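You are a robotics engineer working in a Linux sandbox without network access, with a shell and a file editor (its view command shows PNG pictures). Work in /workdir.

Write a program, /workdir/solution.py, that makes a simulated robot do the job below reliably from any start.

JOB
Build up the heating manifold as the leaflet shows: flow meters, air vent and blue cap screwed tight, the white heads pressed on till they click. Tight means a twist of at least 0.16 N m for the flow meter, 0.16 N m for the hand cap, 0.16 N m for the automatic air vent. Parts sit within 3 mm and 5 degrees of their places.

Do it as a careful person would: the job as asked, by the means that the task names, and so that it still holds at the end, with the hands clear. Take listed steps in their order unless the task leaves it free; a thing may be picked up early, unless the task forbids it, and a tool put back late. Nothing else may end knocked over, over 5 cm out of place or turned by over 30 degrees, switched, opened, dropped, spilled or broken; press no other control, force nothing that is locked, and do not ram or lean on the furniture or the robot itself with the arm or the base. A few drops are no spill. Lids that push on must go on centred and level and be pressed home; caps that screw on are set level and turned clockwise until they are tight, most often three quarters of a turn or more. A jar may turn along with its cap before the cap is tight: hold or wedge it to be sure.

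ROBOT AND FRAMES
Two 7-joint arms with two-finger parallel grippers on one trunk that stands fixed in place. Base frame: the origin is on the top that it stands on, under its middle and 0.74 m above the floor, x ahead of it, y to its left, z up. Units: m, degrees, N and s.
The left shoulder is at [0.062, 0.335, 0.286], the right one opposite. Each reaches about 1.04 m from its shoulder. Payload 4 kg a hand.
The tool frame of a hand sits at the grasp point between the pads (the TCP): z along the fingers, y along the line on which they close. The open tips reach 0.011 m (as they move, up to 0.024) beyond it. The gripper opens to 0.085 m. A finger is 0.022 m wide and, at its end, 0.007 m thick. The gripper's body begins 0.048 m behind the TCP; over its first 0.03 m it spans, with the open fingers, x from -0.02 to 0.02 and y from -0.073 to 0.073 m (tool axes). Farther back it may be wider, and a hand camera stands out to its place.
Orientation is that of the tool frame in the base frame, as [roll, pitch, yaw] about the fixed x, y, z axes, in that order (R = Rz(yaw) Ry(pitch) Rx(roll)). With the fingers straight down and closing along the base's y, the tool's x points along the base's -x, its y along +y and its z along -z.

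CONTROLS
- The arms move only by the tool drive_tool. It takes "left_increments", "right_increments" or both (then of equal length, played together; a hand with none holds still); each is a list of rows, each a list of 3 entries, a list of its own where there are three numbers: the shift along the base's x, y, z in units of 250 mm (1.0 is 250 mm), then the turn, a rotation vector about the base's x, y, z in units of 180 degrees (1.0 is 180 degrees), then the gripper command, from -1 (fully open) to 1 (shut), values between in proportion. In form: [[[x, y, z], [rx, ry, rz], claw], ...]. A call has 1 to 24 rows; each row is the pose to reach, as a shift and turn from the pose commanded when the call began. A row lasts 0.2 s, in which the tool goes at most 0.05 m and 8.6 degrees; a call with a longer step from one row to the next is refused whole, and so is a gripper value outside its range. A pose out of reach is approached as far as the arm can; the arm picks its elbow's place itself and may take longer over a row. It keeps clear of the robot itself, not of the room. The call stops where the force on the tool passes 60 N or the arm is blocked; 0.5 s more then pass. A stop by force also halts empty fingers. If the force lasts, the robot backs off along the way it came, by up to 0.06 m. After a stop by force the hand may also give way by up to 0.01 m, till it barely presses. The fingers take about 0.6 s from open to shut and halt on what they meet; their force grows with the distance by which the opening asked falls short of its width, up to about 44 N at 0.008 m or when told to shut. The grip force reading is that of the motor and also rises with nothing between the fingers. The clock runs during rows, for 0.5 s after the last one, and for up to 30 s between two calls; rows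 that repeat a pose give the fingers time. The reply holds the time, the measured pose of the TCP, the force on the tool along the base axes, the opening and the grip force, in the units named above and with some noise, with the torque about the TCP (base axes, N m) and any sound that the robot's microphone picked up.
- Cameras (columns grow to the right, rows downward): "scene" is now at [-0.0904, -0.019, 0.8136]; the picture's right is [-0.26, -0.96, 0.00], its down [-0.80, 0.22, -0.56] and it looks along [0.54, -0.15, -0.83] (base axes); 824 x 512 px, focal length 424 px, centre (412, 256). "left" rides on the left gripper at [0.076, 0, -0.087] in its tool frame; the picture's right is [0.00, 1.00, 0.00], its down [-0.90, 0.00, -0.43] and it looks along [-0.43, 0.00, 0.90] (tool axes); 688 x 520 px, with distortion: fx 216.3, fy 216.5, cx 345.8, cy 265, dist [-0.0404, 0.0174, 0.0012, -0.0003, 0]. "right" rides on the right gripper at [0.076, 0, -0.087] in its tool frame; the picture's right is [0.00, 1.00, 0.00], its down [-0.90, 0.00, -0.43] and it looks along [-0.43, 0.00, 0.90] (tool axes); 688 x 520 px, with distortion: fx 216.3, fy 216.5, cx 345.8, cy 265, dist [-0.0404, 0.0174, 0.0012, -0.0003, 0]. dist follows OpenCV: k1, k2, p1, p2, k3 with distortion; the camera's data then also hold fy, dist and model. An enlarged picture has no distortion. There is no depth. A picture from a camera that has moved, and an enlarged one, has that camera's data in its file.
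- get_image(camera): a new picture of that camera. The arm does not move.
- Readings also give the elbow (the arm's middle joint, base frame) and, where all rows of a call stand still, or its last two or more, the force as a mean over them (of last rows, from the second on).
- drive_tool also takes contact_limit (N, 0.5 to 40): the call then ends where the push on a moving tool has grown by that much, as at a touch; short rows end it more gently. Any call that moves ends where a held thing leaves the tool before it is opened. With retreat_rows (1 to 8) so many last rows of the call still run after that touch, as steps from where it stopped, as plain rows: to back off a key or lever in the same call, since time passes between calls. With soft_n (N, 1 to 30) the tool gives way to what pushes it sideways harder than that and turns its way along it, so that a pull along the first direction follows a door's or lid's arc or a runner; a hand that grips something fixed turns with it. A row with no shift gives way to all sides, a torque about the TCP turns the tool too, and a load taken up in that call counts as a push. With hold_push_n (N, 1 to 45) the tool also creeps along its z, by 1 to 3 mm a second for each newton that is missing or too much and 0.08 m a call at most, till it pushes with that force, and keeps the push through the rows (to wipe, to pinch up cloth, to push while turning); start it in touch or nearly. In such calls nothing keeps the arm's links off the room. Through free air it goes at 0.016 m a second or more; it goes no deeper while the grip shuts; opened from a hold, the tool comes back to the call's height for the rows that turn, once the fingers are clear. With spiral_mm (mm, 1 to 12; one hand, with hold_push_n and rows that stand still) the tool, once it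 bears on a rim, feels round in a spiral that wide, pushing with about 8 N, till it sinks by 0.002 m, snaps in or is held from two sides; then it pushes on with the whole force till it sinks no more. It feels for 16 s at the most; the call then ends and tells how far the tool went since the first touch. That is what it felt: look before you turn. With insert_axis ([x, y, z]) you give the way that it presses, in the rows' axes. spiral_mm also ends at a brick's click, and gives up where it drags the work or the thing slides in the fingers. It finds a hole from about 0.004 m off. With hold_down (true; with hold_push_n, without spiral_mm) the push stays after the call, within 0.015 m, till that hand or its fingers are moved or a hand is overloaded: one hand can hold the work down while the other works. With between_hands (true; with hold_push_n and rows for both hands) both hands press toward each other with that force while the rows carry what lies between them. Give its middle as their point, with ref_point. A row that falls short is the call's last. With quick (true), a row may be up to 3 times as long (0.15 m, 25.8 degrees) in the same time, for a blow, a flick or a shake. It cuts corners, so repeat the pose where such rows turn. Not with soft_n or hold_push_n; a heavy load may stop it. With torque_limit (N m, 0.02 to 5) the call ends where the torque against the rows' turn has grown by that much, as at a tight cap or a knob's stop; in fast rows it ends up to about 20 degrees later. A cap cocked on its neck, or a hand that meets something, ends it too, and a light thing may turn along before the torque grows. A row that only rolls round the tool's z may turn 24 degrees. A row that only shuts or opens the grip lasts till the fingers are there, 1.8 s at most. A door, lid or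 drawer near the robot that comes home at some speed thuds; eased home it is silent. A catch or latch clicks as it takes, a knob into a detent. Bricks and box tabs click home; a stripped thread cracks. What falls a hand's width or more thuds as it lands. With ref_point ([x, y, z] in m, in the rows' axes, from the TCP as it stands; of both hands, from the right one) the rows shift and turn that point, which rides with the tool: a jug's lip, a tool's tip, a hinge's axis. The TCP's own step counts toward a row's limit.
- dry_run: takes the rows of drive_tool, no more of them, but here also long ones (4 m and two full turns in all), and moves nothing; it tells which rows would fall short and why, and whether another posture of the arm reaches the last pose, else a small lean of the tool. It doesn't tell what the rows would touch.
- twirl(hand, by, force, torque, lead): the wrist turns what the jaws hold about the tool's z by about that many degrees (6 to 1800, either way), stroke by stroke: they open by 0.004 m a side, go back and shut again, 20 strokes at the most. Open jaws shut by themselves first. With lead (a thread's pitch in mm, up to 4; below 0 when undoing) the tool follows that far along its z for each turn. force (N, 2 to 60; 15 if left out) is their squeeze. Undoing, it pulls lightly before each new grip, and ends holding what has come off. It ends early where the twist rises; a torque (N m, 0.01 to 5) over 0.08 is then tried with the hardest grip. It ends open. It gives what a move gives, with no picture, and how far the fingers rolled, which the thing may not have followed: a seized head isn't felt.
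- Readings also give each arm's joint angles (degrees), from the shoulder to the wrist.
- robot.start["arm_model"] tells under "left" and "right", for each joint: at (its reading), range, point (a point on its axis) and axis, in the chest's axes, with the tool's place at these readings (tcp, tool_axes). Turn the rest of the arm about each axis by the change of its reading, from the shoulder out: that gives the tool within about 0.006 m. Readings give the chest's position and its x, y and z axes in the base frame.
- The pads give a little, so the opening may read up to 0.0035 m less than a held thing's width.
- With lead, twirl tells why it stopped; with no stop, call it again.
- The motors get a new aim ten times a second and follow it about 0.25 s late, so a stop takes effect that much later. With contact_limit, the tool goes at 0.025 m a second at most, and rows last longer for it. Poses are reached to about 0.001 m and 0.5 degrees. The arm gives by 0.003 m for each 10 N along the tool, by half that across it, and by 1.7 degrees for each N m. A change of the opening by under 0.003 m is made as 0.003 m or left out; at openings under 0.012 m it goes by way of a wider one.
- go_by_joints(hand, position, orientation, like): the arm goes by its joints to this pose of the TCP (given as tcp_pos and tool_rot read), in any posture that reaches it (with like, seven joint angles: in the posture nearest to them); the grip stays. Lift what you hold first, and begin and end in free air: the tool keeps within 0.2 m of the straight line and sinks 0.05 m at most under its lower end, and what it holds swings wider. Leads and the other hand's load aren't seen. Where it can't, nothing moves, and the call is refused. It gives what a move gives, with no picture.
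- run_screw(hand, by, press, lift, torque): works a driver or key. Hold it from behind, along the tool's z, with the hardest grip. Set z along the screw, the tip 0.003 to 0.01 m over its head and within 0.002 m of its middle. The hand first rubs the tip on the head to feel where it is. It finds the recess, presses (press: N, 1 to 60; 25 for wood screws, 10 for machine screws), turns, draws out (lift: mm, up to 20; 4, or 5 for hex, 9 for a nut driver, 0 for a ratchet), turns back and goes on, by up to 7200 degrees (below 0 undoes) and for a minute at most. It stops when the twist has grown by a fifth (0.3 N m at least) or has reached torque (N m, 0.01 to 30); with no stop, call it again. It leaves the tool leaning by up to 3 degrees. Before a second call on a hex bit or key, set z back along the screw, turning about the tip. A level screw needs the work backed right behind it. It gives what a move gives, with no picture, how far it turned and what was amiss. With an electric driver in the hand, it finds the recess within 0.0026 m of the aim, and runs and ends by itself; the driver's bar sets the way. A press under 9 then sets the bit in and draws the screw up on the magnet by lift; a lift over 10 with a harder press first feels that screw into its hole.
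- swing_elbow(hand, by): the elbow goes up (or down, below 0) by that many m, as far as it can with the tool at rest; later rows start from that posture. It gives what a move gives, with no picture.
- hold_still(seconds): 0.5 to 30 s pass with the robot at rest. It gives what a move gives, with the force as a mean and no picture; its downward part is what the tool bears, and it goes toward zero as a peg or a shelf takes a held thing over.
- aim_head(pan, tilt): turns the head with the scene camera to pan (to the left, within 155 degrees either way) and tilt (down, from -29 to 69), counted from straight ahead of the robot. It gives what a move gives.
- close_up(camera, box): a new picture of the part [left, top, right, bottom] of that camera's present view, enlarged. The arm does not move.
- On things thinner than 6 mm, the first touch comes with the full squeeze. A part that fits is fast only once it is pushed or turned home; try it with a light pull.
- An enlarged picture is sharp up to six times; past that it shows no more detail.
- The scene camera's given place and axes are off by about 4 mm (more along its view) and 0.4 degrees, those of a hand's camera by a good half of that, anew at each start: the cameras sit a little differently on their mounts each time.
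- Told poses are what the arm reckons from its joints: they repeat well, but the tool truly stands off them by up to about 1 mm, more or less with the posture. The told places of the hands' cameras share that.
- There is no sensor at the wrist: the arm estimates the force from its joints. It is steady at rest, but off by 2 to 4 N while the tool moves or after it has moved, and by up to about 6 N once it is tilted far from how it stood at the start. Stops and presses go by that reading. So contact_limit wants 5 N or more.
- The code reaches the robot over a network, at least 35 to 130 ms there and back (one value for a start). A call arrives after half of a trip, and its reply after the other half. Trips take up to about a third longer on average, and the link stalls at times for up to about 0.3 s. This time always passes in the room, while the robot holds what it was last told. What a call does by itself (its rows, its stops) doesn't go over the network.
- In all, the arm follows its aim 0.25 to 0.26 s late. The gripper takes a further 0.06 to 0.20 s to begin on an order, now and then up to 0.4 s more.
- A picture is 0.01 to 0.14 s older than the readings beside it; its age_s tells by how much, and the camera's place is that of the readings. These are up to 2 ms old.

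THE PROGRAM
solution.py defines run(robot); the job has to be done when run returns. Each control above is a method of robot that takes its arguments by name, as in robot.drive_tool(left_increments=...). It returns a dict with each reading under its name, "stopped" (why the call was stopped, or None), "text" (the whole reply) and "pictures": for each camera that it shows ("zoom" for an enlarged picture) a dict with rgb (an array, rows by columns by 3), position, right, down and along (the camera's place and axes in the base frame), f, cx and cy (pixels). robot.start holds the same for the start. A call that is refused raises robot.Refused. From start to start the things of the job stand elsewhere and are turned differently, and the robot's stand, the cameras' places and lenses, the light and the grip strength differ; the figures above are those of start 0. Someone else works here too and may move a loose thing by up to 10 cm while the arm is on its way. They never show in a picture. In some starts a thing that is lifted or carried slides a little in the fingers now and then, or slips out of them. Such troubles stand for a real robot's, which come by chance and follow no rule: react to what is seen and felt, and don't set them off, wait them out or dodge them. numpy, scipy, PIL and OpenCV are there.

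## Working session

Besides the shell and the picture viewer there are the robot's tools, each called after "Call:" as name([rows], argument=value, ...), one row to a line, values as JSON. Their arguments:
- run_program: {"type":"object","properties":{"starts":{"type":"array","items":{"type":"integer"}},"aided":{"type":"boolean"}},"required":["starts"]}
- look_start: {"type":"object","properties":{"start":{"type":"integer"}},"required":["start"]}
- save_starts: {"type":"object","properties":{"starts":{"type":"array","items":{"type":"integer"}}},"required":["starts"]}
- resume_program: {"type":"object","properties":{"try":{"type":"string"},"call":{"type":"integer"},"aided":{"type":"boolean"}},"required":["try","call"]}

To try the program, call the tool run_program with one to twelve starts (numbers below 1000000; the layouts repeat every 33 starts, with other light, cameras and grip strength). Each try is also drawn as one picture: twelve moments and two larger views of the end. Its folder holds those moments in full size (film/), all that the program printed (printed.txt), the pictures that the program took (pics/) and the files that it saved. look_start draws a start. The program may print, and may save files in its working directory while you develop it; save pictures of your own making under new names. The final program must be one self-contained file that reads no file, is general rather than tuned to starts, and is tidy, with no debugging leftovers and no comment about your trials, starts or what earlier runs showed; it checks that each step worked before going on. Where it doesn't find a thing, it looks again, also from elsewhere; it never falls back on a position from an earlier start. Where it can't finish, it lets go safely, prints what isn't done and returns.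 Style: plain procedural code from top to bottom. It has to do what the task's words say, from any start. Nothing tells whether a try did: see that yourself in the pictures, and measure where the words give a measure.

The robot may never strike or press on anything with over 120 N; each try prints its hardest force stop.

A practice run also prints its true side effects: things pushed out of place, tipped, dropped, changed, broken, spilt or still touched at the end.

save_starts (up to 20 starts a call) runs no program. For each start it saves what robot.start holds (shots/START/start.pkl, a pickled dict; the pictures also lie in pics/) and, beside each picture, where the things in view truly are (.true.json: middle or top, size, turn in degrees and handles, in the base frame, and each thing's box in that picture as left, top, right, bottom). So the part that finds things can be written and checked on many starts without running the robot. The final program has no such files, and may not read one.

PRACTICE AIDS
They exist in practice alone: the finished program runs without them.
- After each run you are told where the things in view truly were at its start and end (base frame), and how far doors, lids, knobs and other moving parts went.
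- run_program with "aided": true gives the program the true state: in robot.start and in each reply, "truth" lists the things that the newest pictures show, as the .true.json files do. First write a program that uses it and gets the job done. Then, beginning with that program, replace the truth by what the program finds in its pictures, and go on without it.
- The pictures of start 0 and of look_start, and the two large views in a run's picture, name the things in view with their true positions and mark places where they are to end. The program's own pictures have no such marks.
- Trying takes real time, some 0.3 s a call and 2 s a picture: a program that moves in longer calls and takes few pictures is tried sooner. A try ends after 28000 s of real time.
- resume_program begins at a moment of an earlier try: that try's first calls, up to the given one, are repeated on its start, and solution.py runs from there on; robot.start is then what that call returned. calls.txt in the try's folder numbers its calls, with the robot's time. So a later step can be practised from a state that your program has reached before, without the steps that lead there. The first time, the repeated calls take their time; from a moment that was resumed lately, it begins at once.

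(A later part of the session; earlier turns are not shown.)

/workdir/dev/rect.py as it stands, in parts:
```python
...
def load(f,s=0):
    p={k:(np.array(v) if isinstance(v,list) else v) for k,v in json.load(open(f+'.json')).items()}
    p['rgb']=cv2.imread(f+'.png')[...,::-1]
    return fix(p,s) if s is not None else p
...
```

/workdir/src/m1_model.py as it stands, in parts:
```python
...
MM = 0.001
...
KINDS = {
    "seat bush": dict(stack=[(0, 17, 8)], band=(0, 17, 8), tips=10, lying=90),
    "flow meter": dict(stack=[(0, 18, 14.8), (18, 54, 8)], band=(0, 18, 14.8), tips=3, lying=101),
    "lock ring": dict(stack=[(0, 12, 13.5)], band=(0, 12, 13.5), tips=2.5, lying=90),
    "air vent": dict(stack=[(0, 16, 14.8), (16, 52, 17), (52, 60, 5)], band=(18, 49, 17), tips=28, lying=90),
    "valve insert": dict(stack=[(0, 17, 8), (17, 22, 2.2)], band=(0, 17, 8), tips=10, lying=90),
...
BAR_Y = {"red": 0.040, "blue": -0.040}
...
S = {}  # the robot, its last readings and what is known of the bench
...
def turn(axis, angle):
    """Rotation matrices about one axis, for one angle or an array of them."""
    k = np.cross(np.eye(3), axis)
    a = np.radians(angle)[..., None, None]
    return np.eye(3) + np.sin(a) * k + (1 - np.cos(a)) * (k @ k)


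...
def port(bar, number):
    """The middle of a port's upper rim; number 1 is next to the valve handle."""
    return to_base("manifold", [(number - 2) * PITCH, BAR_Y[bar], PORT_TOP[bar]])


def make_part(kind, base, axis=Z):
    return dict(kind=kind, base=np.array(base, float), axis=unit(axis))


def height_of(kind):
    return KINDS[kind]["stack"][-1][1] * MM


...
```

Call:
run_program(starts=[34,40,42,55,57,60,61,65,38,47,50,54], aided=true)

```text
start 34: the program ran to its end; ended at 53 s after 35 calls; force stops 0; side effects: none; picture: runs/020_start34/film.png
truly, at the start (base frame, m): heating manifold middle [0.52, -0.134, 0.053], turned -3.0 degrees; seat bush middle [0.456, -0.321, 0.009], turned 164.0 degrees; lock ring middle [0.337, -0.137, 0.006], turned -20.0 degrees; valve insert middle [0.58, -0.318, 0.011], turned 153.0 degrees; seat bush middle [0.581, -0.265, 0.009], turned -75.0 degrees; lock ring middle [0.736, -0.325, 0.006], turned -178.0 degrees; valve insert middle [0.697, -0.196, 0.011], turned -110.0 degrees; seat bush middle [0.763, -0.201, 0.009], turned -177.0 degrees; lock ring middle [0.336, -0.297, 0.006], turned 72.0 degrees; valve insert middle [0.418, -0.309, 0.011], turned 46.0 degrees; dial thermometer middle [0.759, -0.059, 0.016], turned -42.0 degrees; flow meter middle [0.286, -0.083, 0.013], turned -170.0 degrees; flow meter middle [0.255, -0.32, 0.013], turned -106.0 degrees; flow meter middle [0.33, -0.198, 0.013], turned 33.0 degrees; actuator head middle [0.511, -0.366, 0.019], turned 7.0 degrees; actuator head middle [0.823, -0.23, 0.019], turned 5.0 degrees
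truly, at the end (base frame, m): heating manifold middle [0.52, -0.134, 0.053], turned -3.0 degrees; seat bush middle [0.456, -0.321, 0.009], turned 164.0 degrees; lock ring middle [0.337, -0.137, 0.006], turned -20.0 degrees; valve insert middle [0.58, -0.318, 0.011], turned 153.0 degrees; seat bush middle [0.581, -0.265, 0.009], turned -75.0 degrees; lock ring middle [0.736, -0.325, 0.006], turned -178.0 degrees; valve insert middle [0.697, -0.196, 0.011], turned -110.0 degrees; seat bush middle [0.763, -0.201, 0.009], turned -177.0 degrees; lock ring middle [0.336, -0.297, 0.006], turned 72.0 degrees; valve insert middle [0.418, -0.309, 0.011], turned 46.0 degrees; dial thermometer middle [0.759, -0.059, 0.016], turned -42.0 degrees; flow meter middle [0.286, -0.083, 0.013], turned -170.0 degrees; flow meter middle [0.255, -0.32, 0.013], turned -106.0 degrees; flow meter middle [0.33, -0.198, 0.013], turned 33.0 degrees; actuator head middle [0.511, -0.366, 0.019], turned 7.0 degrees; actuator head middle [0.823, -0.23, 0.019], turned 5.0 degrees

start 40: the program ran to its end; ended at 56 s after 35 calls; force stops 0; side effects: none; picture: runs/020_start40/film.png
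truly, at the start (base frame, m): heating manifold middle [0.508, -0.132, 0.053], turned -5.0 degrees; seat bush middle [0.439, -0.297, 0.009], turned 138.0 degrees; lock ring middle [0.302, -0.122, 0.006], turned -136.0 degrees; valve insert middle [0.696, -0.137, 0.011], turned 100.0 degrees; seat bush middle [0.696, -0.339, 0.009], turned -168.0 degrees; lock ring middle [0.371, -0.317, 0.006], turned -21.0 degrees; valve insert middle [0.483, -0.294, 0.011], turned -27.0 degrees; seat bush middle [0.421, -0.247, 0.009], turned 75.0 degrees; lock ring middle [0.378, -0.254, 0.006], turned -101.0 degrees; valve insert middle [0.786, -0.168, 0.011], turned -121.0 degrees; dial thermometer middle [0.784, -0.064, 0.016], turned -48.0 degrees; flow meter middle [0.616, -0.274, 0.013], turned 170.0 degrees; flow meter middle [0.26, -0.229, 0.013], turned -104.0 degrees; flow meter middle [0.246, -0.327, 0.013], turned -73.0 degrees; actuator head middle [0.696, -0.236, 0.024], turned -11.0 degrees; actuator head middle [0.792, -0.372, 0.019], turned -138.0 degrees
truly, at the end (base frame, m): heating manifold middle [0.508, -0.132, 0.053], turned -5.0 degrees; seat bush middle [0.439, -0.297, 0.009], turned 138.0 degrees; lock ring middle [0.302, -0.122, 0.006], turned -136.0 degrees; valve insert middle [0.696, -0.137, 0.011], turned 100.0 degrees; seat bush middle [0.696, -0.339, 0.009], turned -168.0 degrees; lock ring middle [0.371, -0.317, 0.006], turned -21.0 degrees; valve insert middle [0.483, -0.294, 0.011], turned -27.0 degrees; seat bush middle [0.421, -0.247, 0.009], turned 75.0 degrees; lock ring middle [0.378, -0.254, 0.006], turned -101.0 degrees; valve insert middle [0.786, -0.168, 0.011], turned -121.0 degrees; dial thermometer middle [0.784, -0.064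, 0.016], turned -48.0 degrees; flow meter middle [0.616, -0.274, 0.013], turned 170.0 degrees; flow meter middle [0.26, -0.229, 0.013], turned -104.0 degrees; flow meter middle [0.246, -0.327, 0.013], turned -73.0 degrees; actuator head middle [0.696, -0.236, 0.024], turned -11.0 degrees; actuator head middle [0.792, -0.372, 0.019], turned -138.0 degrees

start 42: the program ran to its end; ended at 54 s after 35 calls; force stops 0; side effects: none; picture: runs/020_start42/film.png
truly, at the start (base frame, m): heating manifold middle [0.508, -0.185, 0.053], turned -1.0 degrees; seat bush middle [0.561, -0.4, 0.009], turned 116.0 degrees; lock ring middle [0.47, -0.34, 0.006], turned -121.0 degrees; valve insert middle [0.545, -0.347, 0.011], turned -86.0 degrees; seat bush middle [0.257, -0.343, 0.009], turned 169.0 degrees; lock ring middle [0.313, -0.345, 0.006], turned 85.0 degrees; valve insert middle [0.736, -0.342, 0.011], turned -176.0 degrees; seat bush middle [0.744, -0.108, 0.009], turned 118.0 degrees; lock ring middle [0.385, -0.377, 0.006], turned -141.0 degrees; valve insert middle [0.686, -0.232, 0.011], turned 123.0 degrees; dial thermometer middle [0.788, -0.243, 0.016], turned 175.0 degrees; flow meter middle [0.317, -0.145, 0.013], turned -82.0 degrees; flow meter middle [0.323, -0.406, 0.013], turned 59.0 degrees; flow meter middle [0.373, -0.314, 0.013], turned -139.0 degrees; actuator head middle [0.609, -0.329, 0.019], turned -3.0 degrees; actuator head middle [0.804, -0.162, 0.019], turned 63.0 degrees
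truly, at the end (base frame, m): heating manifold middle [0.508, -0.185, 0.053], turned -1.0 degrees; seat bush middle [0.561, -0.4, 0.009], turned 116.0 degrees; lock ring middle [0.47, -0.34, 0.006], turned -121.0 degrees; valve insert middle [0.545, -0.347, 0.011], turned -86.0 degrees; seat bush middle [0.257, -0.343, 0.009], turned 169.0 degrees; lock ring middle [0.313, -0.345, 0.006], turned 85.0 degrees; valve insert middle [0.736, -0.342, 0.011], turned -176.0 degrees; seat bush middle [0.744, -0.108, 0.009], turned 118.0 degrees; lock ring middle [0.385, -0.377, 0.006], turned -141.0 degrees; valve insert middle [0.686, -0.232, 0.011], turned 123.0 degrees; dial thermometer middle [0.788, -0.243, 0.016], turned 175.0 degrees; flow meter middle [0.317, -0.145, 0.013], turned -82.0 degrees; flow meter middle [0.323, -0.406, 0.013], turned 59.0 degrees; flow meter middle [0.373, -0.314, 0.013], turned -139.0 degrees; actuator head middle [0.609, -0.329, 0.019], turned -3.0 degrees; actuator head middle [0.804, -0.162, 0.019], turned 63.0 degrees

start 55: the program ran to its end; ended at 53 s after 35 calls; force stops 0; side effects: none; picture: runs/020_start55/film.png
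truly, at the start (base frame, m): heating manifold middle [0.582, -0.126, 0.053], turned -1.0 degrees; seat bush middle [0.33, -0.349, 0.009], turned -30.0 degrees; lock ring middle [0.35, -0.203, 0.006], turned 105.0 degrees; valve insert middle [0.535, -0.278, 0.011], turned 5.0 degrees; seat bush middle [0.527, -0.336, 0.009], turned -76.0 degrees; lock ring middle [0.289, -0.22, 0.006], turned -157.0 degrees; valve insert middle [0.817, -0.248, 0.011], turned 5.0 degrees; seat bush middle [0.405, -0.365, 0.009], turned -7.0 degrees; lock ring middle [0.692, -0.368, 0.006], turned -78.0 degrees; valve insert middle [0.691, -0.285, 0.011], turned 64.0 degrees; dial thermometer middle [0.825, -0.32, 0.016], turned 19.0 degrees; flow meter middle [0.381, -0.112, 0.013], turned 67.0 degrees; flow meter middle [0.468, -0.252, 0.013], turned -40.0 degrees; flow meter middle [0.298, -0.138, 0.013], turned -15.0 degrees; actuator head middle [0.609, -0.289, 0.019], turned -43.0 degrees; actuator head middle [0.754, -0.319, 0.019], turned -61.0 degrees
truly, at the end (base frame, m): heating manifold middle [0.582, -0.126, 0.053], turned -1.0 degrees; seat bush middle [0.33, -0.349, 0.009], turned -30.0 degrees; lock ring middle [0.35, -0.203, 0.006], turned 105.0 degrees; valve insert middle [0.535, -0.278, 0.011], turned 5.0 degrees; seat bush middle [0.527, -0.336, 0.009], turned -76.0 degrees; lock ring middle [0.289, -0.22, 0.006], turned -157.0 degrees; seat bush middle [0.405, -0.365, 0.009], turned -7.0 degrees; lock ring middle [0.692, -0.368, 0.006], turned -78.0 degrees; valve insert middle [0.691, -0.285, 0.011], turned 64.0 degrees; dial thermometer middle [0.825, -0.32, 0.016], turned 19.0 degrees; flow meter middle [0.381, -0.112, 0.013], turned 67.0 degrees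; flow meter middle [0.468, -0.252, 0.013], turned -40.0 degrees; flow meter middle [0.298, -0.138, 0.013], turned -15.0 degrees; actuator head middle [0.609, -0.289, 0.019], turned -43.0 degrees; actuator head middle [0.754, -0.319, 0.019], turned -61.0 degrees; hand cap middle [0.784, -0.054, 0.014], turned -102.0 degrees

start 57: the program ran to its end; ended at 56 s after 35 calls; force stops 0; side effects: none; picture: runs/020_start57/film.png
truly, at the start (base frame, m): heating manifold middle [0.447, -0.128, 0.053], turned -2.0 degrees; seat bush middle [0.639, -0.06, 0.009], turned 106.0 degrees; lock ring middle [0.446, -0.269, 0.006], turned 174.0 degrees; valve insert middle [0.557, -0.337, 0.011], turned -178.0 degrees; seat bush middle [0.382, -0.275, 0.009], turned -176.0 degrees; lock ring middle [0.505, -0.339, 0.006], turned -19.0 degrees; valve insert middle [0.539, -0.253, 0.011], turned 160.0 degrees; seat bush middle [0.257, -0.223, 0.009], turned -12.0 degrees; lock ring middle [0.291, -0.302, 0.006], turned 139.0 degrees; valve insert middle [0.388, -0.319, 0.011], turned 118.0 degrees; dial thermometer middle [0.766, -0.274, 0.016], turned -130.0 degrees; flow meter middle [0.204, -0.343, 0.013], turned -152.0 degrees; flow meter middle [0.436, -0.369, 0.013], turned 169.0 degrees; flow meter middle [0.265, -0.103, 0.013], turned -78.0 degrees; actuator head middle [0.616, -0.259, 0.019], turned 91.0 degrees; actuator head middle [0.706, -0.094, 0.019], turned 41.0 degrees
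truly, at the end (base frame, m): heating manifold middle [0.447, -0.128, 0.053], turned -2.0 degrees; seat bush middle [0.639, -0.06, 0.009], turned 106.0 degrees; lock ring middle [0.446, -0.269, 0.006], turned 174.0 degrees; valve insert middle [0.557, -0.337, 0.011], turned -178.0 degrees; seat bush middle [0.382, -0.275, 0.009], turned -176.0 degrees; lock ring middle [0.505, -0.339, 0.006], turned -19.0 degrees; valve insert middle [0.539, -0.253, 0.011], turned 160.0 degrees; seat bush middle [0.257, -0.223, 0.009], turned -12.0 degrees; lock ring middle [0.291, -0.302, 0.006], turned 139.0 degrees; valve insert middle [0.388, -0.319, 0.011], turned 118.0 degrees; dial thermometer middle [0.766, -0.274, 0.016], turned -130.0 degrees; flow meter middle [0.204, -0.343, 0.013], turned -152.0 degrees; flow meter middle [0.436, -0.369, 0.013], turned 169.0 degrees; flow meter middle [0.265, -0.103, 0.013], turned -78.0 degrees; actuator head middle [0.616, -0.259, 0.019], turned 91.0 degrees; actuator head middle [0.706, -0.094, 0.019], turned 41.0 degrees

start 60: the program ran to its end; ended at 58 s after 35 calls; force stops 0; side effects: none; picture: runs/020_start60/film.png
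truly, at the start (base frame, m): heating manifold middle [0.52, -0.235, 0.053], turned 2.0 degrees; seat bush middle [0.75, -0.454, 0.009], turned 136.0 degrees; lock ring middle [0.339, -0.43, 0.006], turned -170.0 degrees; valve insert middle [0.53, -0.349, 0.011], turned -17.0 degrees; seat bush middle [0.703, -0.428, 0.009], turned -9.0 degrees; lock ring middle [0.454, -0.381, 0.006], turned -2.0 degrees; valve insert middle [0.553, -0.435, 0.011], turned -156.0 degrees; seat bush middle [0.322, -0.203, 0.009], turned 168.0 degrees; lock ring middle [0.345, -0.27, 0.006], turned 33.0 degrees; valve insert middle [0.649, -0.371, 0.011], turned 66.0 degrees; dial thermometer middle [0.792, -0.164, 0.016], turned -179.0 degrees; flow meter middle [0.235, -0.38, 0.013], turned 145.0 degrees; flow meter middle [0.259, -0.277, 0.013], turned 161.0 degrees; flow meter middle [0.355, -0.364, 0.013], turned -29.0 degrees; actuator head middle [0.494, -0.45, 0.019], turned 33.0 degrees; actuator head middle [0.786, -0.293, 0.019], turned -169.0 degrees
truly, at the end (base frame, m): heating manifold middle [0.52, -0.235, 0.053], turned 2.0 degrees; seat bush middle [0.75, -0.454, 0.009], turned 136.0 degrees; lock ring middle [0.339, -0.43, 0.006], turned -170.0 degrees; valve insert middle [0.53, -0.349, 0.011], turned -17.0 degrees; seat bush middle [0.703, -0.428, 0.009], turned -9.0 degrees; lock ring middle [0.454, -0.381, 0.006], turned -2.0 degrees; valve insert middle [0.553, -0.435, 0.011], turned -156.0 degrees; seat bush middle [0.322, -0.203, 0.009], turned 168.0 degrees; lock ring middle [0.345, -0.27, 0.006], turned 33.0 degrees; valve insert middle [0.649, -0.371, 0.011], turned 66.0 degrees; dial thermometer middle [0.792, -0.164, 0.016], turned -179.0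 degrees; flow meter middle [0.235, -0.38, 0.013], turned 145.0 degrees; flow meter middle [0.259, -0.277, 0.013], turned 161.0 degrees; flow meter middle [0.355, -0.364, 0.013], turned -29.0 degrees; actuator head middle [0.494, -0.45, 0.019], turned 33.0 degrees; actuator head middle [0.786, -0.293, 0.019], turned -169.0 degrees

start 61: the program ran to its end; ended at 57 s after 35 calls; force stops 0; side effects: none; picture: runs/020_start61/film.png
truly, at the start (base frame, m): heating manifold middle [0.567, -0.221, 0.053], turned 0.0 degrees; seat bush middle [0.618, -0.364, 0.009], turned -130.0 degrees; lock ring middle [0.342, -0.251, 0.006], turned 71.0 degrees; valve insert middle [0.777, -0.441, 0.011], turned 88.0 degrees; seat bush middle [0.855, -0.26, 0.009], turned -153.0 degrees; lock ring middle [0.296, -0.36, 0.006], turned 5.0 degrees; valve insert middle [0.734, -0.412, 0.011], turned -39.0 degrees; seat bush middle [0.452, -0.387, 0.009], turned -100.0 degrees; lock ring middle [0.381, -0.423, 0.006], turned 10.0 degrees; valve insert middle [0.543, -0.352, 0.011], turned 2.0 degrees; dial thermometer middle [0.856, -0.431, 0.016], turned -83.0 degrees; flow meter middle [0.597, -0.41, 0.013], turned -174.0 degrees; flow meter middle [0.306, -0.475, 0.013], turned 18.0 degrees; flow meter middle [0.529, -0.401, 0.013], turned 4.0 degrees; actuator head middle [0.453, -0.445, 0.019], turned 91.0 degrees; actuator head middle [0.68, -0.351, 0.019], turned -92.0 degrees
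truly, at the end (base frame, m): heating manifold middle [0.567, -0.221, 0.053], turned 0.0 degrees; seat bush middle [0.618, -0.364, 0.009], turned -130.0 degrees; lock ring middle [0.342, -0.251, 0.006], turned 71.0 degrees; valve insert middle [0.777, -0.441, 0.011], turned 88.0 degrees; lock ring middle [0.296, -0.36, 0.006], turned 5.0 degrees; valve insert middle [0.734, -0.412, 0.011], turned -39.0 degrees; seat bush middle [0.452, -0.387, 0.009], turned -100.0 degrees; lock ring middle [0.381, -0.423, 0.006], turned 10.0 degrees; valve insert middle [0.543, -0.352, 0.011], turned 2.0 degrees; dial thermometer middle [0.856, -0.431, 0.016], turned -83.0 degrees; flow meter middle [0.597, -0.41, 0.013], turned -174.0 degrees; flow meter middle [0.306, -0.475, 0.013], turned 18.0 degrees; flow meter middle [0.529, -0.401, 0.013], turned 4.0 degrees; actuator head middle [0.453, -0.445, 0.019], turned 91.0 degrees; actuator head middle [0.68, -0.351, 0.019], turned -92.0 degrees; hand cap middle [0.755, -0.213, 0.014], turned -79.0 degrees

start 65: the program ran to its end; ended at 57 s after 35 calls; force stops 0; side effects: none; picture: runs/020_start65/film.png
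truly, at the start (base frame, m): heating manifold middle [0.5, -0.128, 0.053], turned 0.0 degrees; seat bush middle [0.601, -0.255, 0.009], turned 2.0 degrees; lock ring middle [0.261, -0.321, 0.006], turned -27.0 degrees; valve insert middle [0.504, -0.327, 0.011], turned 92.0 degrees; seat bush middle [0.394, -0.352, 0.009], turned 123.0 degrees; lock ring middle [0.348, -0.295, 0.006], turned -102.0 degrees; valve insert middle [0.679, -0.351, 0.011], turned -3.0 degrees; seat bush middle [0.502, -0.282, 0.009], turned -106.0 degrees; lock ring middle [0.558, -0.267, 0.006], turned 61.0 degrees; valve insert middle [0.352, -0.349, 0.011], turned -101.0 degrees; dial thermometer middle [0.817, -0.165, 0.016], turned 63.0 degrees; flow meter middle [0.287, -0.253, 0.013], turned -26.0 degrees; flow meter middle [0.292, -0.144, 0.013], turned -66.0 degrees; flow meter middle [0.423, -0.287, 0.013], turned -89.0 degrees; actuator head middle [0.759, -0.316, 0.019], turned 46.0 degrees; actuator head middle [0.715, -0.174, 0.019], turned -68.0 degrees
truly, at the end (base frame, m): heating manifold middle [0.5, -0.128, 0.053], turned 0.0 degrees; seat bush middle [0.601, -0.255, 0.009], turned 2.0 degrees; lock ring middle [0.261, -0.321, 0.006], turned -27.0 degrees; valve insert middle [0.504, -0.327, 0.011], turned 92.0 degrees; seat bush middle [0.394, -0.352, 0.009], turned 123.0 degrees; lock ring middle [0.348, -0.295, 0.006], turned -102.0 degrees; valve insert middle [0.679, -0.351, 0.011], turned -3.0 degrees; seat bush middle [0.502, -0.282, 0.009], turned -106.0 degrees; lock ring middle [0.558, -0.267, 0.006], turned 61.0 degrees; valve insert middle [0.352, -0.349, 0.011], turned -101.0 degrees; dial thermometer middle [0.817, -0.165, 0.016], turned 63.0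 degrees; flow meter middle [0.287, -0.253, 0.013], turned -26.0 degrees; flow meter middle [0.292, -0.144, 0.013], turned -66.0 degrees; flow meter middle [0.423, -0.287, 0.013], turned -89.0 degrees; actuator head middle [0.759, -0.316, 0.019], turned 46.0 degrees; actuator head middle [0.715, -0.174, 0.019], turned -68.0 degrees

start 38: the program ran to its end; ended at 54 s after 35 calls; force stops 0; side effects: none; picture: runs/020_start38/film.png
truly, at the start (base frame, m): heating manifold middle [0.524, -0.12, 0.053], turned 0.0 degrees; seat bush middle [0.243, -0.287, 0.009], turned -123.0 degrees; lock ring middle [0.344, -0.084, 0.006], turned -43.0 degrees; valve insert middle [0.592, -0.34, 0.011], turned 113.0 degrees; seat bush middle [0.465, -0.252, 0.009], turned 34.0 degrees; lock ring middle [0.354, -0.22, 0.006], turned -48.0 degrees; valve insert middle [0.65, -0.358, 0.011], turned -179.0 degrees; seat bush middle [0.731, -0.339, 0.009], turned -123.0 degrees; lock ring middle [0.29, -0.267, 0.006], turned 55.0 degrees; valve insert middle [0.392, -0.31, 0.011], turned 10.0 degrees; dial thermometer middle [0.742, -0.191, 0.016], turned -113.0 degrees; flow meter middle [0.27, -0.146, 0.013], turned -99.0 degrees; flow meter middle [0.553, -0.258, 0.013], turned -113.0 degrees; flow meter middle [0.419, -0.254, 0.013], turned -92.0 degrees; actuator head middle [0.629, -0.272, 0.019], turned 164.0 degrees; actuator head middle [0.715, -0.259, 0.024], turned 9.0 degrees
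truly, at the end (base frame, m): heating manifold middle [0.524, -0.12, 0.053], turned 0.0 degrees; seat bush middle [0.243, -0.287, 0.009], turned -123.0 degrees; lock ring middle [0.344, -0.084, 0.006], turned -43.0 degrees; valve insert middle [0.592, -0.34, 0.011], turned 113.0 degrees; seat bush middle [0.465, -0.252, 0.009], turned 34.0 degrees; lock ring middle [0.354, -0.22, 0.006], turned -48.0 degrees; valve insert middle [0.65, -0.358, 0.011], turned -179.0 degrees; seat bush middle [0.731, -0.339, 0.009], turned -123.0 degrees; lock ring middle [0.29, -0.267, 0.006], turned 55.0 degrees; valve insert middle [0.392, -0.31, 0.011], turned 10.0 degrees; dial thermometer middle [0.742, -0.191, 0.016], turned -113.0 degrees; flow meter middle [0.27, -0.146, 0.013], turned -99.0 degrees; flow meter middle [0.553, -0.258, 0.013], turned -113.0 degrees; flow meter middle [0.419, -0.254, 0.013], turned -92.0 degrees; actuator head middle [0.629, -0.272, 0.019], turned 164.0 degrees; actuator head middle [0.715, -0.259, 0.024], turned 9.0 degrees

start 47: the program ran to its end; ended at 55 s after 35 calls; force stops 0; side effects: none; picture: runs/020_start47/film.png
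truly, at the start (base frame, m): heating manifold middle [0.524, -0.12, 0.053], turned 0.0 degrees; seat bush middle [0.519, -0.349, 0.009], turned -129.0 degrees; lock ring middle [0.256, -0.253, 0.006], turned 92.0 degrees; valve insert middle [0.237, -0.361, 0.011], turned 123.0 degrees; seat bush middle [0.744, -0.076, 0.009], turned -169.0 degrees; lock ring middle [0.363, -0.062, 0.006], turned -95.0 degrees; valve insert middle [0.573, -0.237, 0.011], turned -165.0 degrees; seat bush middle [0.345, -0.213, 0.009], turned -78.0 degrees; lock ring middle [0.563, -0.303, 0.006], turned -72.0 degrees; valve insert middle [0.51, -0.254, 0.011], turned 124.0 degrees; dial thermometer middle [0.635, -0.245, 0.016], turned 179.0 degrees; flow meter middle [0.438, -0.351, 0.013], turned 27.0 degrees; flow meter middle [0.294, -0.113, 0.013], turned -118.0 degrees; flow meter middle [0.315, -0.292, 0.013], turned 130.0 degrees; actuator head middle [0.443, -0.268, 0.019], turned 119.0 degrees; actuator head middle [0.674, -0.31, 0.019], turned -151.0 degrees
truly, at the end (base frame, m): heating manifold middle [0.524, -0.12, 0.053], turned 0.0 degrees; seat bush middle [0.519, -0.349, 0.009], turned -129.0 degrees; lock ring middle [0.256, -0.253, 0.006], turned 92.0 degrees; valve insert middle [0.237, -0.361, 0.011], turned 123.0 degrees; seat bush middle [0.744, -0.076, 0.009], turned -169.0 degrees; lock ring middle [0.363, -0.062, 0.006], turned -95.0 degrees; valve insert middle [0.573, -0.237, 0.011], turned -165.0 degrees; seat bush middle [0.345, -0.213, 0.009], turned -78.0 degrees; lock ring middle [0.563, -0.303, 0.006], turned -72.0 degrees; valve insert middle [0.51, -0.254, 0.011], turned 124.0 degrees; dial thermometer middle [0.635, -0.245, 0.016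], turned 179.0 degrees; flow meter middle [0.438, -0.351, 0.013], turned 27.0 degrees; flow meter middle [0.294, -0.113, 0.013], turned -118.0 degrees; flow meter middle [0.315, -0.292, 0.013], turned 130.0 degrees; actuator head middle [0.443, -0.268, 0.019], turned 119.0 degrees; actuator head middle [0.674, -0.31, 0.019], turned -151.0 degrees

start 50: the program ran to its end; ended at 56 s after 35 calls; force stops 0; side effects: none; picture: runs/020_start50/film.png
truly, at the start (base frame, m): heating manifold middle [0.524, -0.12, 0.053], turned 0.0 degrees; seat bush middle [0.344, -0.256, 0.009], turned 141.0 degrees; lock ring middle [0.244, -0.363, 0.006], turned -66.0 degrees; valve insert middle [0.559, -0.318, 0.011], turned -99.0 degrees; seat bush middle [0.677, -0.056, 0.009], turned -63.0 degrees; lock ring middle [0.493, -0.271, 0.006], turned 72.0 degrees; valve insert middle [0.634, -0.268, 0.011], turned -156.0 degrees; seat bush middle [0.547, -0.359, 0.009], turned -58.0 degrees; lock ring middle [0.319, -0.173, 0.006], turned -102.0 degrees; valve insert middle [0.632, -0.323, 0.011], turned 37.0 degrees; dial thermometer middle [0.813, -0.181, 0.016], turned 94.0 degrees; flow meter middle [0.312, -0.328, 0.013], turned 166.0 degrees; flow meter middle [0.422, -0.294, 0.013], turned -106.0 degrees; flow meter middle [0.573, -0.265, 0.013], turned -26.0 degrees; actuator head middle [0.744, -0.061, 0.019], turned 123.0 degrees; actuator head middle [0.813, -0.327, 0.019], turned -120.0 degrees
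truly, at the end (base frame, m): heating manifold middle [0.524, -0.12, 0.053], turned 0.0 degrees; seat bush middle [0.344, -0.256, 0.009], turned 141.0 degrees; lock ring middle [0.244, -0.363, 0.006], turned -66.0 degrees; valve insert middle [0.559, -0.318, 0.011], turned -99.0 degrees; seat bush middle [0.677, -0.056, 0.009], turned -63.0 degrees; lock ring middle [0.493, -0.271, 0.006], turned 72.0 degrees; valve insert middle [0.634, -0.268, 0.011], turned -156.0 degrees; seat bush middle [0.547, -0.359, 0.009], turned -58.0 degrees; lock ring middle [0.319, -0.173, 0.006], turned -102.0 degrees; valve insert middle [0.632, -0.323, 0.011], turned 37.0 degrees; dial thermometer middle [0.813, -0.181, 0.016], turned 94.0 degrees; flow meter middle [0.312, -0.328, 0.013], turned 166.0 degrees; flow meter middle [0.422, -0.294, 0.013], turned -106.0 degrees; flow meter middle [0.573, -0.265, 0.013], turned -26.0 degrees; actuator head middle [0.744, -0.061, 0.019], turned 123.0 degrees; actuator head middle [0.813, -0.327, 0.019], turned -120.0 degrees

start 54: the program ran to its end; ended at 57 s after 35 calls; force stops 0; side effects: none; picture: runs/020_start54/film.png
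truly, at the start (base frame, m): heating manifold middle [0.474, -0.22, 0.053], turned 0.0 degrees; seat bush middle [0.251, -0.457, 0.009], turned 38.0 degrees; lock ring middle [0.396, -0.414, 0.006], turned 179.0 degrees; valve insert middle [0.35, -0.472, 0.011], turned 12.0 degrees; seat bush middle [0.756, -0.242, 0.009], turned -118.0 degrees; lock ring middle [0.395, -0.344, 0.006], turned 3.0 degrees; valve insert middle [0.292, -0.317, 0.011], turned -43.0 degrees; seat bush middle [0.236, -0.415, 0.009], turned 5.0 degrees; lock ring middle [0.245, -0.127, 0.006], turned -54.0 degrees; valve insert middle [0.667, -0.241, 0.011], turned 72.0 degrees; dial thermometer middle [0.677, -0.441, 0.016], turned -121.0 degrees; flow meter middle [0.326, -0.384, 0.013], turned 74.0 degrees; flow meter middle [0.235, -0.3, 0.013], turned -24.0 degrees; flow meter middle [0.578, -0.366, 0.013], turned 116.0 degrees; actuator head middle [0.485, -0.36, 0.019], turned -77.0 degrees; actuator head middle [0.778, -0.32, 0.019], turned -97.0 degrees
truly, at the end (base frame, m): heating manifold middle [0.474, -0.22, 0.053], turned 0.0 degrees; seat bush middle [0.251, -0.457, 0.009], turned 38.0 degrees; lock ring middle [0.396, -0.414, 0.006], turned 179.0 degrees; valve insert middle [0.35, -0.472, 0.011], turned 12.0 degrees; seat bush middle [0.756, -0.242, 0.009], turned -118.0 degrees; lock ring middle [0.395, -0.344, 0.006], turned 3.0 degrees; valve insert middle [0.292, -0.317, 0.011], turned -43.0 degrees; seat bush middle [0.236, -0.415, 0.009], turned 5.0 degrees; lock ring middle [0.245, -0.127, 0.006], turned -54.0 degrees; valve insert middle [0.667, -0.241, 0.011], turned 72.0 degrees; dial thermometer middle [0.677, -0.441, 0.016], turned -121.0 degrees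; flow meter middle [0.326, -0.384, 0.013], turned 74.0 degrees; flow meter middle [0.235, -0.3, 0.013], turned -24.0 degrees; flow meter middle [0.578, -0.366, 0.013], turned 116.0 degrees; actuator head middle [0.485, -0.36, 0.019], turned -77.0 degrees; actuator head middle [0.778, -0.32, 0.019], turned -97.0 degrees
```

```bash
cd /workdir; python3 - <<'EOF'
import pickle,cv2,numpy as np
ims=[]
for s in (40,61):
    D=pickle.load(open(f'runs/020_start{s}/data.pkl','rb'))
    print(len(D['cal']),len(D['survey']),D['over'][0]['f'],D['over'][0]['centre'],D['survey'][0]['f'],D['survey'][0]['centre'])
    ims.append(np.hstack([p['rgb'][:516,:688,::-1] for p in D['over']]))
cv2.imwrite('/tmp/a.png',cv2.resize(np.vstack(ims),None,fx=0.85,fy=0.85,interpolation=cv2.INTER_AREA))
EOF
```

```text
5 8 256.7 [345.6 322.2] 421.8 [347.2 466.5]
5 8 256.7 [345.6 322.2] 421.8 [347.2 466.5]
```

View /tmp/a.png

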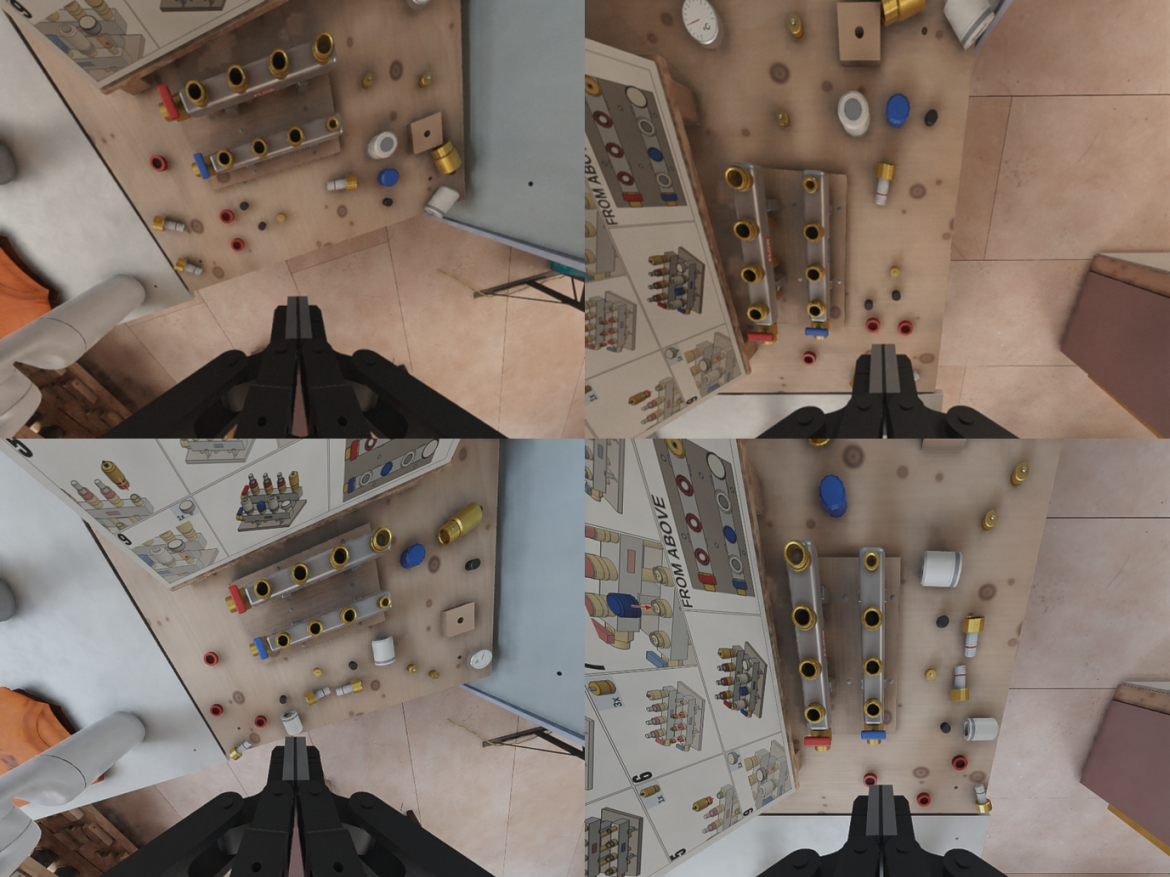

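```bash
cd /workdir
cat >> src/m4_see.py <<'EOF'

def camera_of(picture, mount=None):
    """The camera's true place and axes. The mount holds its shift in mm and its turn in degrees."""
    mount = S["mount"] if mount is None else mount
    axes = picture["told_axes"]
    return picture["told_place"] + axes @ mount[:3] * MM, axes @ Rotation.from_rotvec(mount[3:], degrees=True).as_matrix()


def settle_camera(picture):
    picture["place"], picture["axes"] = camera_of(picture)
    return picture


def project(picture, points):
    seen = (points - picture["place"]) @ picture["axes"]
    return picture["f"] * seen[..., :2] / np.maximum(seen[..., 2:], 0.01) + picture["centre"]


def unproject(picture, pixels, height):
    """The points at that height which lie behind those pixels."""
    rays = np.concatenate([(pixels - picture["centre"]) / picture["f"], np.ones(np.shape(pixels)[:-1] + (1,))], -1)
    rays = rays @ picture["axes"].T
    return picture["place"] + rays * (height - picture["place"][2]) / np.minimum(rays[..., 2:], -1e-3)


def sample(image, pixels):
    return map_coordinates(image, [pixels[..., 1], pixels[..., 0]], order=1, mode="nearest")


# ---------------------------------------------------------------- the manifold, the camera's mount and the bench

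BORES = [(bar, number) for bar in BAR_Y for number in (1, 2, 3)]
BORE_RADIUS, BORE_EDGE_DEPTH = 0.00865, 0.002


def bore_edge(picture, centre):
    """Pixels on the edge of the dark bore that is expected near that point, or None."""
    red = cv2.GaussianBlur(picture["rgb"][..., 0].astype(np.float32), (0, 0), 1.0)
    t = np.radians(np.arange(0, 360, 10))[:, None]
    outward = np.cos(t) * X + np.sin(t) * Y
    shifts = np.array([(x, y, 0) for x in range(-9, 10) for y in range(-9, 10)]) * MM
    inner, outer = (sample(red, project(picture, centre + shifts[:, None] + r * outward)) for r in (0.0068, 0.0105))
    centre = centre + shifts[np.argmax(np.mean(np.log(outer + 10) - np.log(inner + 10), 1))]
    radii = np.arange(6.5, 10.6, 0.05) * MM
    pixels = project(picture, centre + radii[:, None] * outward[:, None])
    if pixels.min() < 1 or (pixels > np.array(red.shape[::-1]) - 2).any():
        return None
    profile = sample(red, pixels)
    if np.median(profile[:, -1]) < 1.8 * np.median(profile[:, 0]):
        return None
    return pixels[np.arange(len(t)), np.gradient(profile, axis=1).argmax(1)]


def fit_mount(pictures):
    """Fits the camera's mount and the manifold's pose to the bores in the pictures. Returns the misfit."""
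    origin, yaw = S["manifold"]
    edges = [(picture, bore, bore_edge(picture, port(*bore) - BORE_EDGE_DEPTH * Z)) for picture in pictures for bore in BORES]
    edges = [edge for edge in edges if edge[2] is not None]
    if len(edges) < 15:
        return np.inf

    def misfit(x):
        S["mount"], S["manifold"] = x[:6], (origin + [x[6] * MM, x[7] * MM, 0], yaw + x[8])
        for picture in pictures:
            settle_camera(picture)
        errors = []
        for picture, bore, pixels in edges:
            centre = port(*bore) - BORE_EDGE_DEPTH * Z
            errors.append((np.linalg.norm(unproject(picture, pixels, centre[2]) - centre, axis=1) - BORE_RADIUS) / MM - x[9])
        return np.concatenate(errors)

    fit = least_squares(misfit, np.r_[S["mount"], 0, 0, 0, 0], loss="soft_l1", f_scale=0.15)
    return np.median(np.abs(misfit(fit.x))) * MM

EOF
cat > dev/lab.py <<'EOF'
import pickle,sys,time,glob
for m in sorted(glob.glob('/workdir/src/m[1-8]*.py')): exec(open(m).read())
NAME={'automatic air vent':'air vent','dial thermometer':'thermometer'}
STARTS=[34,40,42,55,57,60,61,65,38,47,50,54]
def log(*a): print(*a)
def from_truth(t):
    k=NAME.get(t['name'],t['name']); ax=turn(Z,t['yaw'])@turn(Y,t['tilt'])@Z
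    return make_part(k,np.array(t['centre'])-ax*height_of(k)/2,ax)
def data(s,cal=True):
    D=pickle.load(open(f'/workdir/runs/020_start{s}/data.pkl','rb'))
    S.update(bench=D['bench'],manifold=D['manifold'],mount=np.zeros(6),fitted=[],loose=[],held=None)
    D['parts']=[from_truth(t) for t in D['truth'] if NAME.get(t['name'],t['name']) in KINDS]
    if cal: S['mount'],S['manifold']=pickle.load(open('/workdir/dev/cal2.pkl','rb'))[s]
    for p in D['over']+D['cal']+D['survey']: settle_camera(p)
    return D
def tile(ims,cols):
    H=max(i.shape[0] for i in ims);W=max(i.shape[1] for i in ims)
    ims=[cv2.copyMakeBorder(np.ascontiguousarray(i),0,H-i.shape[0]+2,0,W-i.shape[1]+2,0) for i in ims]
    while len(ims)%cols: ims.append(ims[0]*0)
    return np.vstack([np.hstack(ims[i:i+cols]) for i in range(0,len(ims),cols)])
EOF
cat > /tmp/t.py <<'EOF'
exec(open('/workdir/dev/lab.py').read())
out={}
for s in STARTS:
    D=data(s,False); t=time.time(); fit_mount(D['cal']); e=fit_mount(D['cal'])
    per=[]
    for p in D['cal']:
        d=[]
        for b in BORES:
            c=port(*b)-BORE_EDGE_DEPTH*Z; px=bore_edge(p,c)
            if px is not None:
                P=unproject(p,px,c[2])[:,:2]-c[:2]; A=np.c_[2*P,np.ones(len(P))]; d.append(np.linalg.lstsq(A,(P**2).sum(1),rcond=None)[0][:2])
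        per.append((np.mean(d,0)*1e3).round(1).tolist()+[len(d)])
    print(s,'%.1fs'%(time.time()-t),'mis %.2f'%(e*1e3),S['mount'].round(2),((S['manifold'][0]-D['manifold'][0])[:2]*1e3).round(1),round(S['manifold'][1]-D['manifold'][1],2),per)
    out[s]=(S['mount'],S['manifold'])
pickle.dump(out,open('/workdir/dev/cal2.pkl','wb'))
EOF
python3 /tmp/t.py
```

```text
34 0.5s mis 0.22 [ 2.16  2.43  8.18 -0.08 -2.17  4.14] [-0.5  0. ] -5.11 [[0.0, -0.2, 6], [-0.1, -0.1, 6], [-0.2, -0.1, 6], [-0.1, -0.1, 6], [-0.0, 0.1, 6]]
40 0.5s mis 0.17 [-1.15 -0.43  2.64 -0.06 -0.42  0.82] [-0.8 -0.2] -0.22 [[-0.2, -0.0, 6], [-0.0, 0.0, 6], [-0.2, 0.1, 6], [0.0, 0.0, 6], [-0.1, -0.1, 6]]
42 0.4s mis 0.18 [ 1.61  0.85 -1.32  0.3  -1.05  2.61] [-0.4  0.9] -2.52 [[0.1, 0.2, 6], [-0.1, 0.1, 6], [0.0, -0.2, 6], [-0.0, 0.1, 6], [-0.3, -0.2, 6]]
55 0.5s mis 0.19 [ 1.63  1.46 -1.65  0.19 -2.58  5.55] [-0.6 -1.7] -6.37 [[0.1, -0.0, 6], [-0.1, 0.2, 6], [-0.2, -0.2, 6], [0.1, 0.1, 6], [-0.3, 0.0, 6]]
57 0.5s mis 0.13 [ 1.64  2.57  0.82 -0.01 -0.7   0.83] [-0.4 -0.9] -0.86 [[-0.0, 0.1, 6], [-0.1, -0.2, 6], [-0.0, 0.1, 6], [-0.3, 0.0, 6], [0.0, 0.0, 6]]
60 0.5s mis 0.13 [-0.71  2.54  2.46  0.06 -0.7   1.29] [-0.8 -0.5] -0.98 [[-0.0, 0.0, 6], [-0.1, 0.0, 6], [-0.2, -0.1, 6], [-0.0, 0.0, 6], [-0.1, 0.0, 6]]
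61 0.5s mis 0.13 [ 0.08 -0.97  3.8  -0.03 -1.05  2.16] [0.1 0.9] -2.4 [[0.0, 0.1, 6], [-0.1, -0.0, 6], [-0.2, -0.1, 6], [-0.1, -0.0, 6], [-0.1, 0.1, 6]]
65 0.5s mis 0.24 [ 3.46 -0.01  2.03 -0.25 -2.15  4.9 ] [-0.5 -0.7] -5.37 [[-0.2, 0.0, 6], [-0.0, -0.2, 6], [-0.1, 0.2, 6], [-0.3, -0.1, 6], [0.2, -0.2, 6]]
38 0.4s mis 0.15 [ 3.95 -1.07 -1.72 -0.04 -3.6   7.23] [-0.6  1.8] -8.04 [[-0.0, -0.2, 6], [-0.2, 0.0, 6], [-0.3, -0.1, 6], [-0.2, 0.1, 6], [-0.1, 0.1, 6]]
47 0.5s mis 0.18 [ 2.36 -2.05 -3.86 -0.24 -0.85  1.77] [0.4 0.9] -1.89 [[-0.0, -0.1, 6], [-0.2, -0.0, 6], [-0.0, -0.1, 6], [-0.2, 0.1, 6], [0.0, -0.2, 6]]
50 0.4s mis 0.21 [-1.77  0.91 -7.37  0.23 -0.08  0.39] [-0.9 -1.3] -0.68 [[-0.2, -0.1, 6], [-0.1, -0.1, 6], [0.1, -0.0, 6], [-0.1, -0.0, 6], [0.1, -0.3, 6]]
54 0.5s mis 0.20 [ 3.69 -0.54 -4.28  0.19 -1.91  4.15] [ 0. -0.] -4.41 [[-0.1, 0.0, 6], [-0.1, -0.1, 6], [0.0, 0.1, 6], [-0.2, -0.1, 6], [0.0, -0.1, 6]]
```

```bash
cd /workdir
python3 - <<'EOF'
s=open('src/m4_see.py').read()
s=s.replace("""        return np.concatenate(errors)
""","""        return np.concatenate(errors + [x[3:6] * 0.8] * 4)  # the mount is turned by a fraction of a degree at most
""")
open('src/m4_see.py','w').write(s)
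EOF
cat > /tmp/t2.py <<'EOF'
exec(open('/workdir/dev/lab.py').read())
for s in STARTS:
    D=data(s,False); pics=D['cal']; fit_mount(pics); e=fit_mount(pics); origin,yaw=S['manifold']; m0=S['mount'].copy()
    edges=[(p,b,bore_edge(p,port(*b)-BORE_EDGE_DEPTH*Z)) for p in pics for b in BORES]; edges=[e for e in edges if e[2] is not None]
    F=[p['f'] for p in pics]
    def mis(x):
        S['mount'],S['manifold']=x[:6],(origin+[x[6]*MM,x[7]*MM,0],yaw+x[8])
        for p,f in zip(pics,F): settle_camera(p); p['f']=f*(1+x[10]/100)
        E=[]
        for p,b,px in edges:
            c=port(*b)-BORE_EDGE_DEPTH*Z
            E.append((np.linalg.norm(unproject(p,px,c[2])-c,axis=1)-BORE_RADIUS)/MM-x[9])
        return np.concatenate(E+[x[3:6]*0.8]*4)
    f=least_squares(mis,np.r_[m0,0,0,0,0,0],loss='soft_l1',f_scale=0.15)
    print(s,'%.2f'%(e*1e3),m0.round(2),round(yaw-D['manifold'][1],2),'| with f: %.2f'%np.median(abs(f.fun)),f.x[[0,1,2,3,4,5,9,10]].round(2),S['robot'] if 0 else '', round(D['survey'][0]['f'],1))
EOF
python3 /tmp/t2.py; python3 - <<'EOF'
import pickle
print({s:(lambda c:(c['f'],c['cx'],c['cy']))(pickle.load(open(f'/workdir/shots/{s}/start.pkl','rb'))['pictures']['right']) for s in range(0,8)})
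EOF
```

```text
34 0.21 [ 0.95  2.28  8.14 -0.09 -0.17 -0.04] -0.48 | with f: 0.21 [ 0.97  2.09  8.5  -0.15 -0.18 -0.04  0.04 -0.26]  421.8
40 0.18 [-1.51 -0.41  2.63 -0.06 -0.01  0.01] 0.67 | with f: 0.18 [-1.51 -0.53  2.91 -0.09 -0.01  0.01 -0.05 -0.18]  421.8
42 0.18 [ 0.56  0.87 -1.31  0.33  0.14  0.13] 0.22 | with f: 0.18 [ 0.54  0.64 -0.8   0.26  0.15  0.11 -0.14 -0.31]  421.8
55 0.20 [-0.49  1.21 -1.76  0.14  0.01  0.13] -0.37 | with f: 0.20 [-0.49  1.09 -1.53  0.11  0.01  0.12 -0.02 -0.14]  421.8
57 0.14 [ 1.32  2.57  0.79 -0.01 -0.3  -0.01] 0.07 | with f: 0.14 [ 1.31  2.55  0.88 -0.02 -0.29 -0.02 -0.07 -0.05]  421.8
60 0.14 [-1.2   2.52  2.42  0.05 -0.07  0.  ] 0.46 | with f: 0.14 [-1.21  2.4   2.68  0.01 -0.07  0.   -0.1  -0.18]  421.8
61 0.14 [-0.61 -1.01  3.77 -0.04 -0.05  0.01] -0.02 | with f: 0.13 [-0.63 -1.14  4.09 -0.08 -0.04  0.01 -0.08 -0.2 ]  421.8
65 0.25 [ 1.52 -0.18  1.93 -0.22  0.19  0.08] -0.0 | with f: 0.25 [ 1.55 -0.22  2.02 -0.23  0.18  0.08  0.05 -0.05]  421.8
38 0.16 [ 0.89 -1.2  -1.86  0.01 -0.16 -0.  ] -0.03 | with f: 0.17 [ 0.91 -1.12 -2.04  0.03 -0.17  0.   -0.02  0.12]  421.8
47 0.18 [ 1.56 -2.11 -3.89 -0.24 -0.01  0.01] 0.06 | with f: 0.18 [ 1.56 -2.01 -4.15 -0.22 -0.01  0.01  0.    0.16]  421.8
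50 0.21 [-1.87  0.92 -7.36  0.23  0.07  0.04] -0.29 | with f: 0.21 [-1.87  0.87 -7.27  0.22  0.07  0.04  0.01 -0.06]  421.8
54 0.21 [ 1.96 -0.74 -4.32  0.21 -0.05  0.24] -0.09 | with f: 0.20 [ 1.95 -0.93 -3.86  0.15 -0.05  0.22  0.01 -0.27]  421.8
{0: (216.3, 345.8, 265.0), 1: (216.3, 345.8, 265.0), 2: (216.3, 345.8, 265.0), 3: (216.3, 345.8, 265.0), 4: (216.3, 345.8, 265.0), 5: (216.3, 345.8, 265.0), 6: (216.3, 345.8, 265.0), 7: (216.3, 345.8, 265.0)}
```

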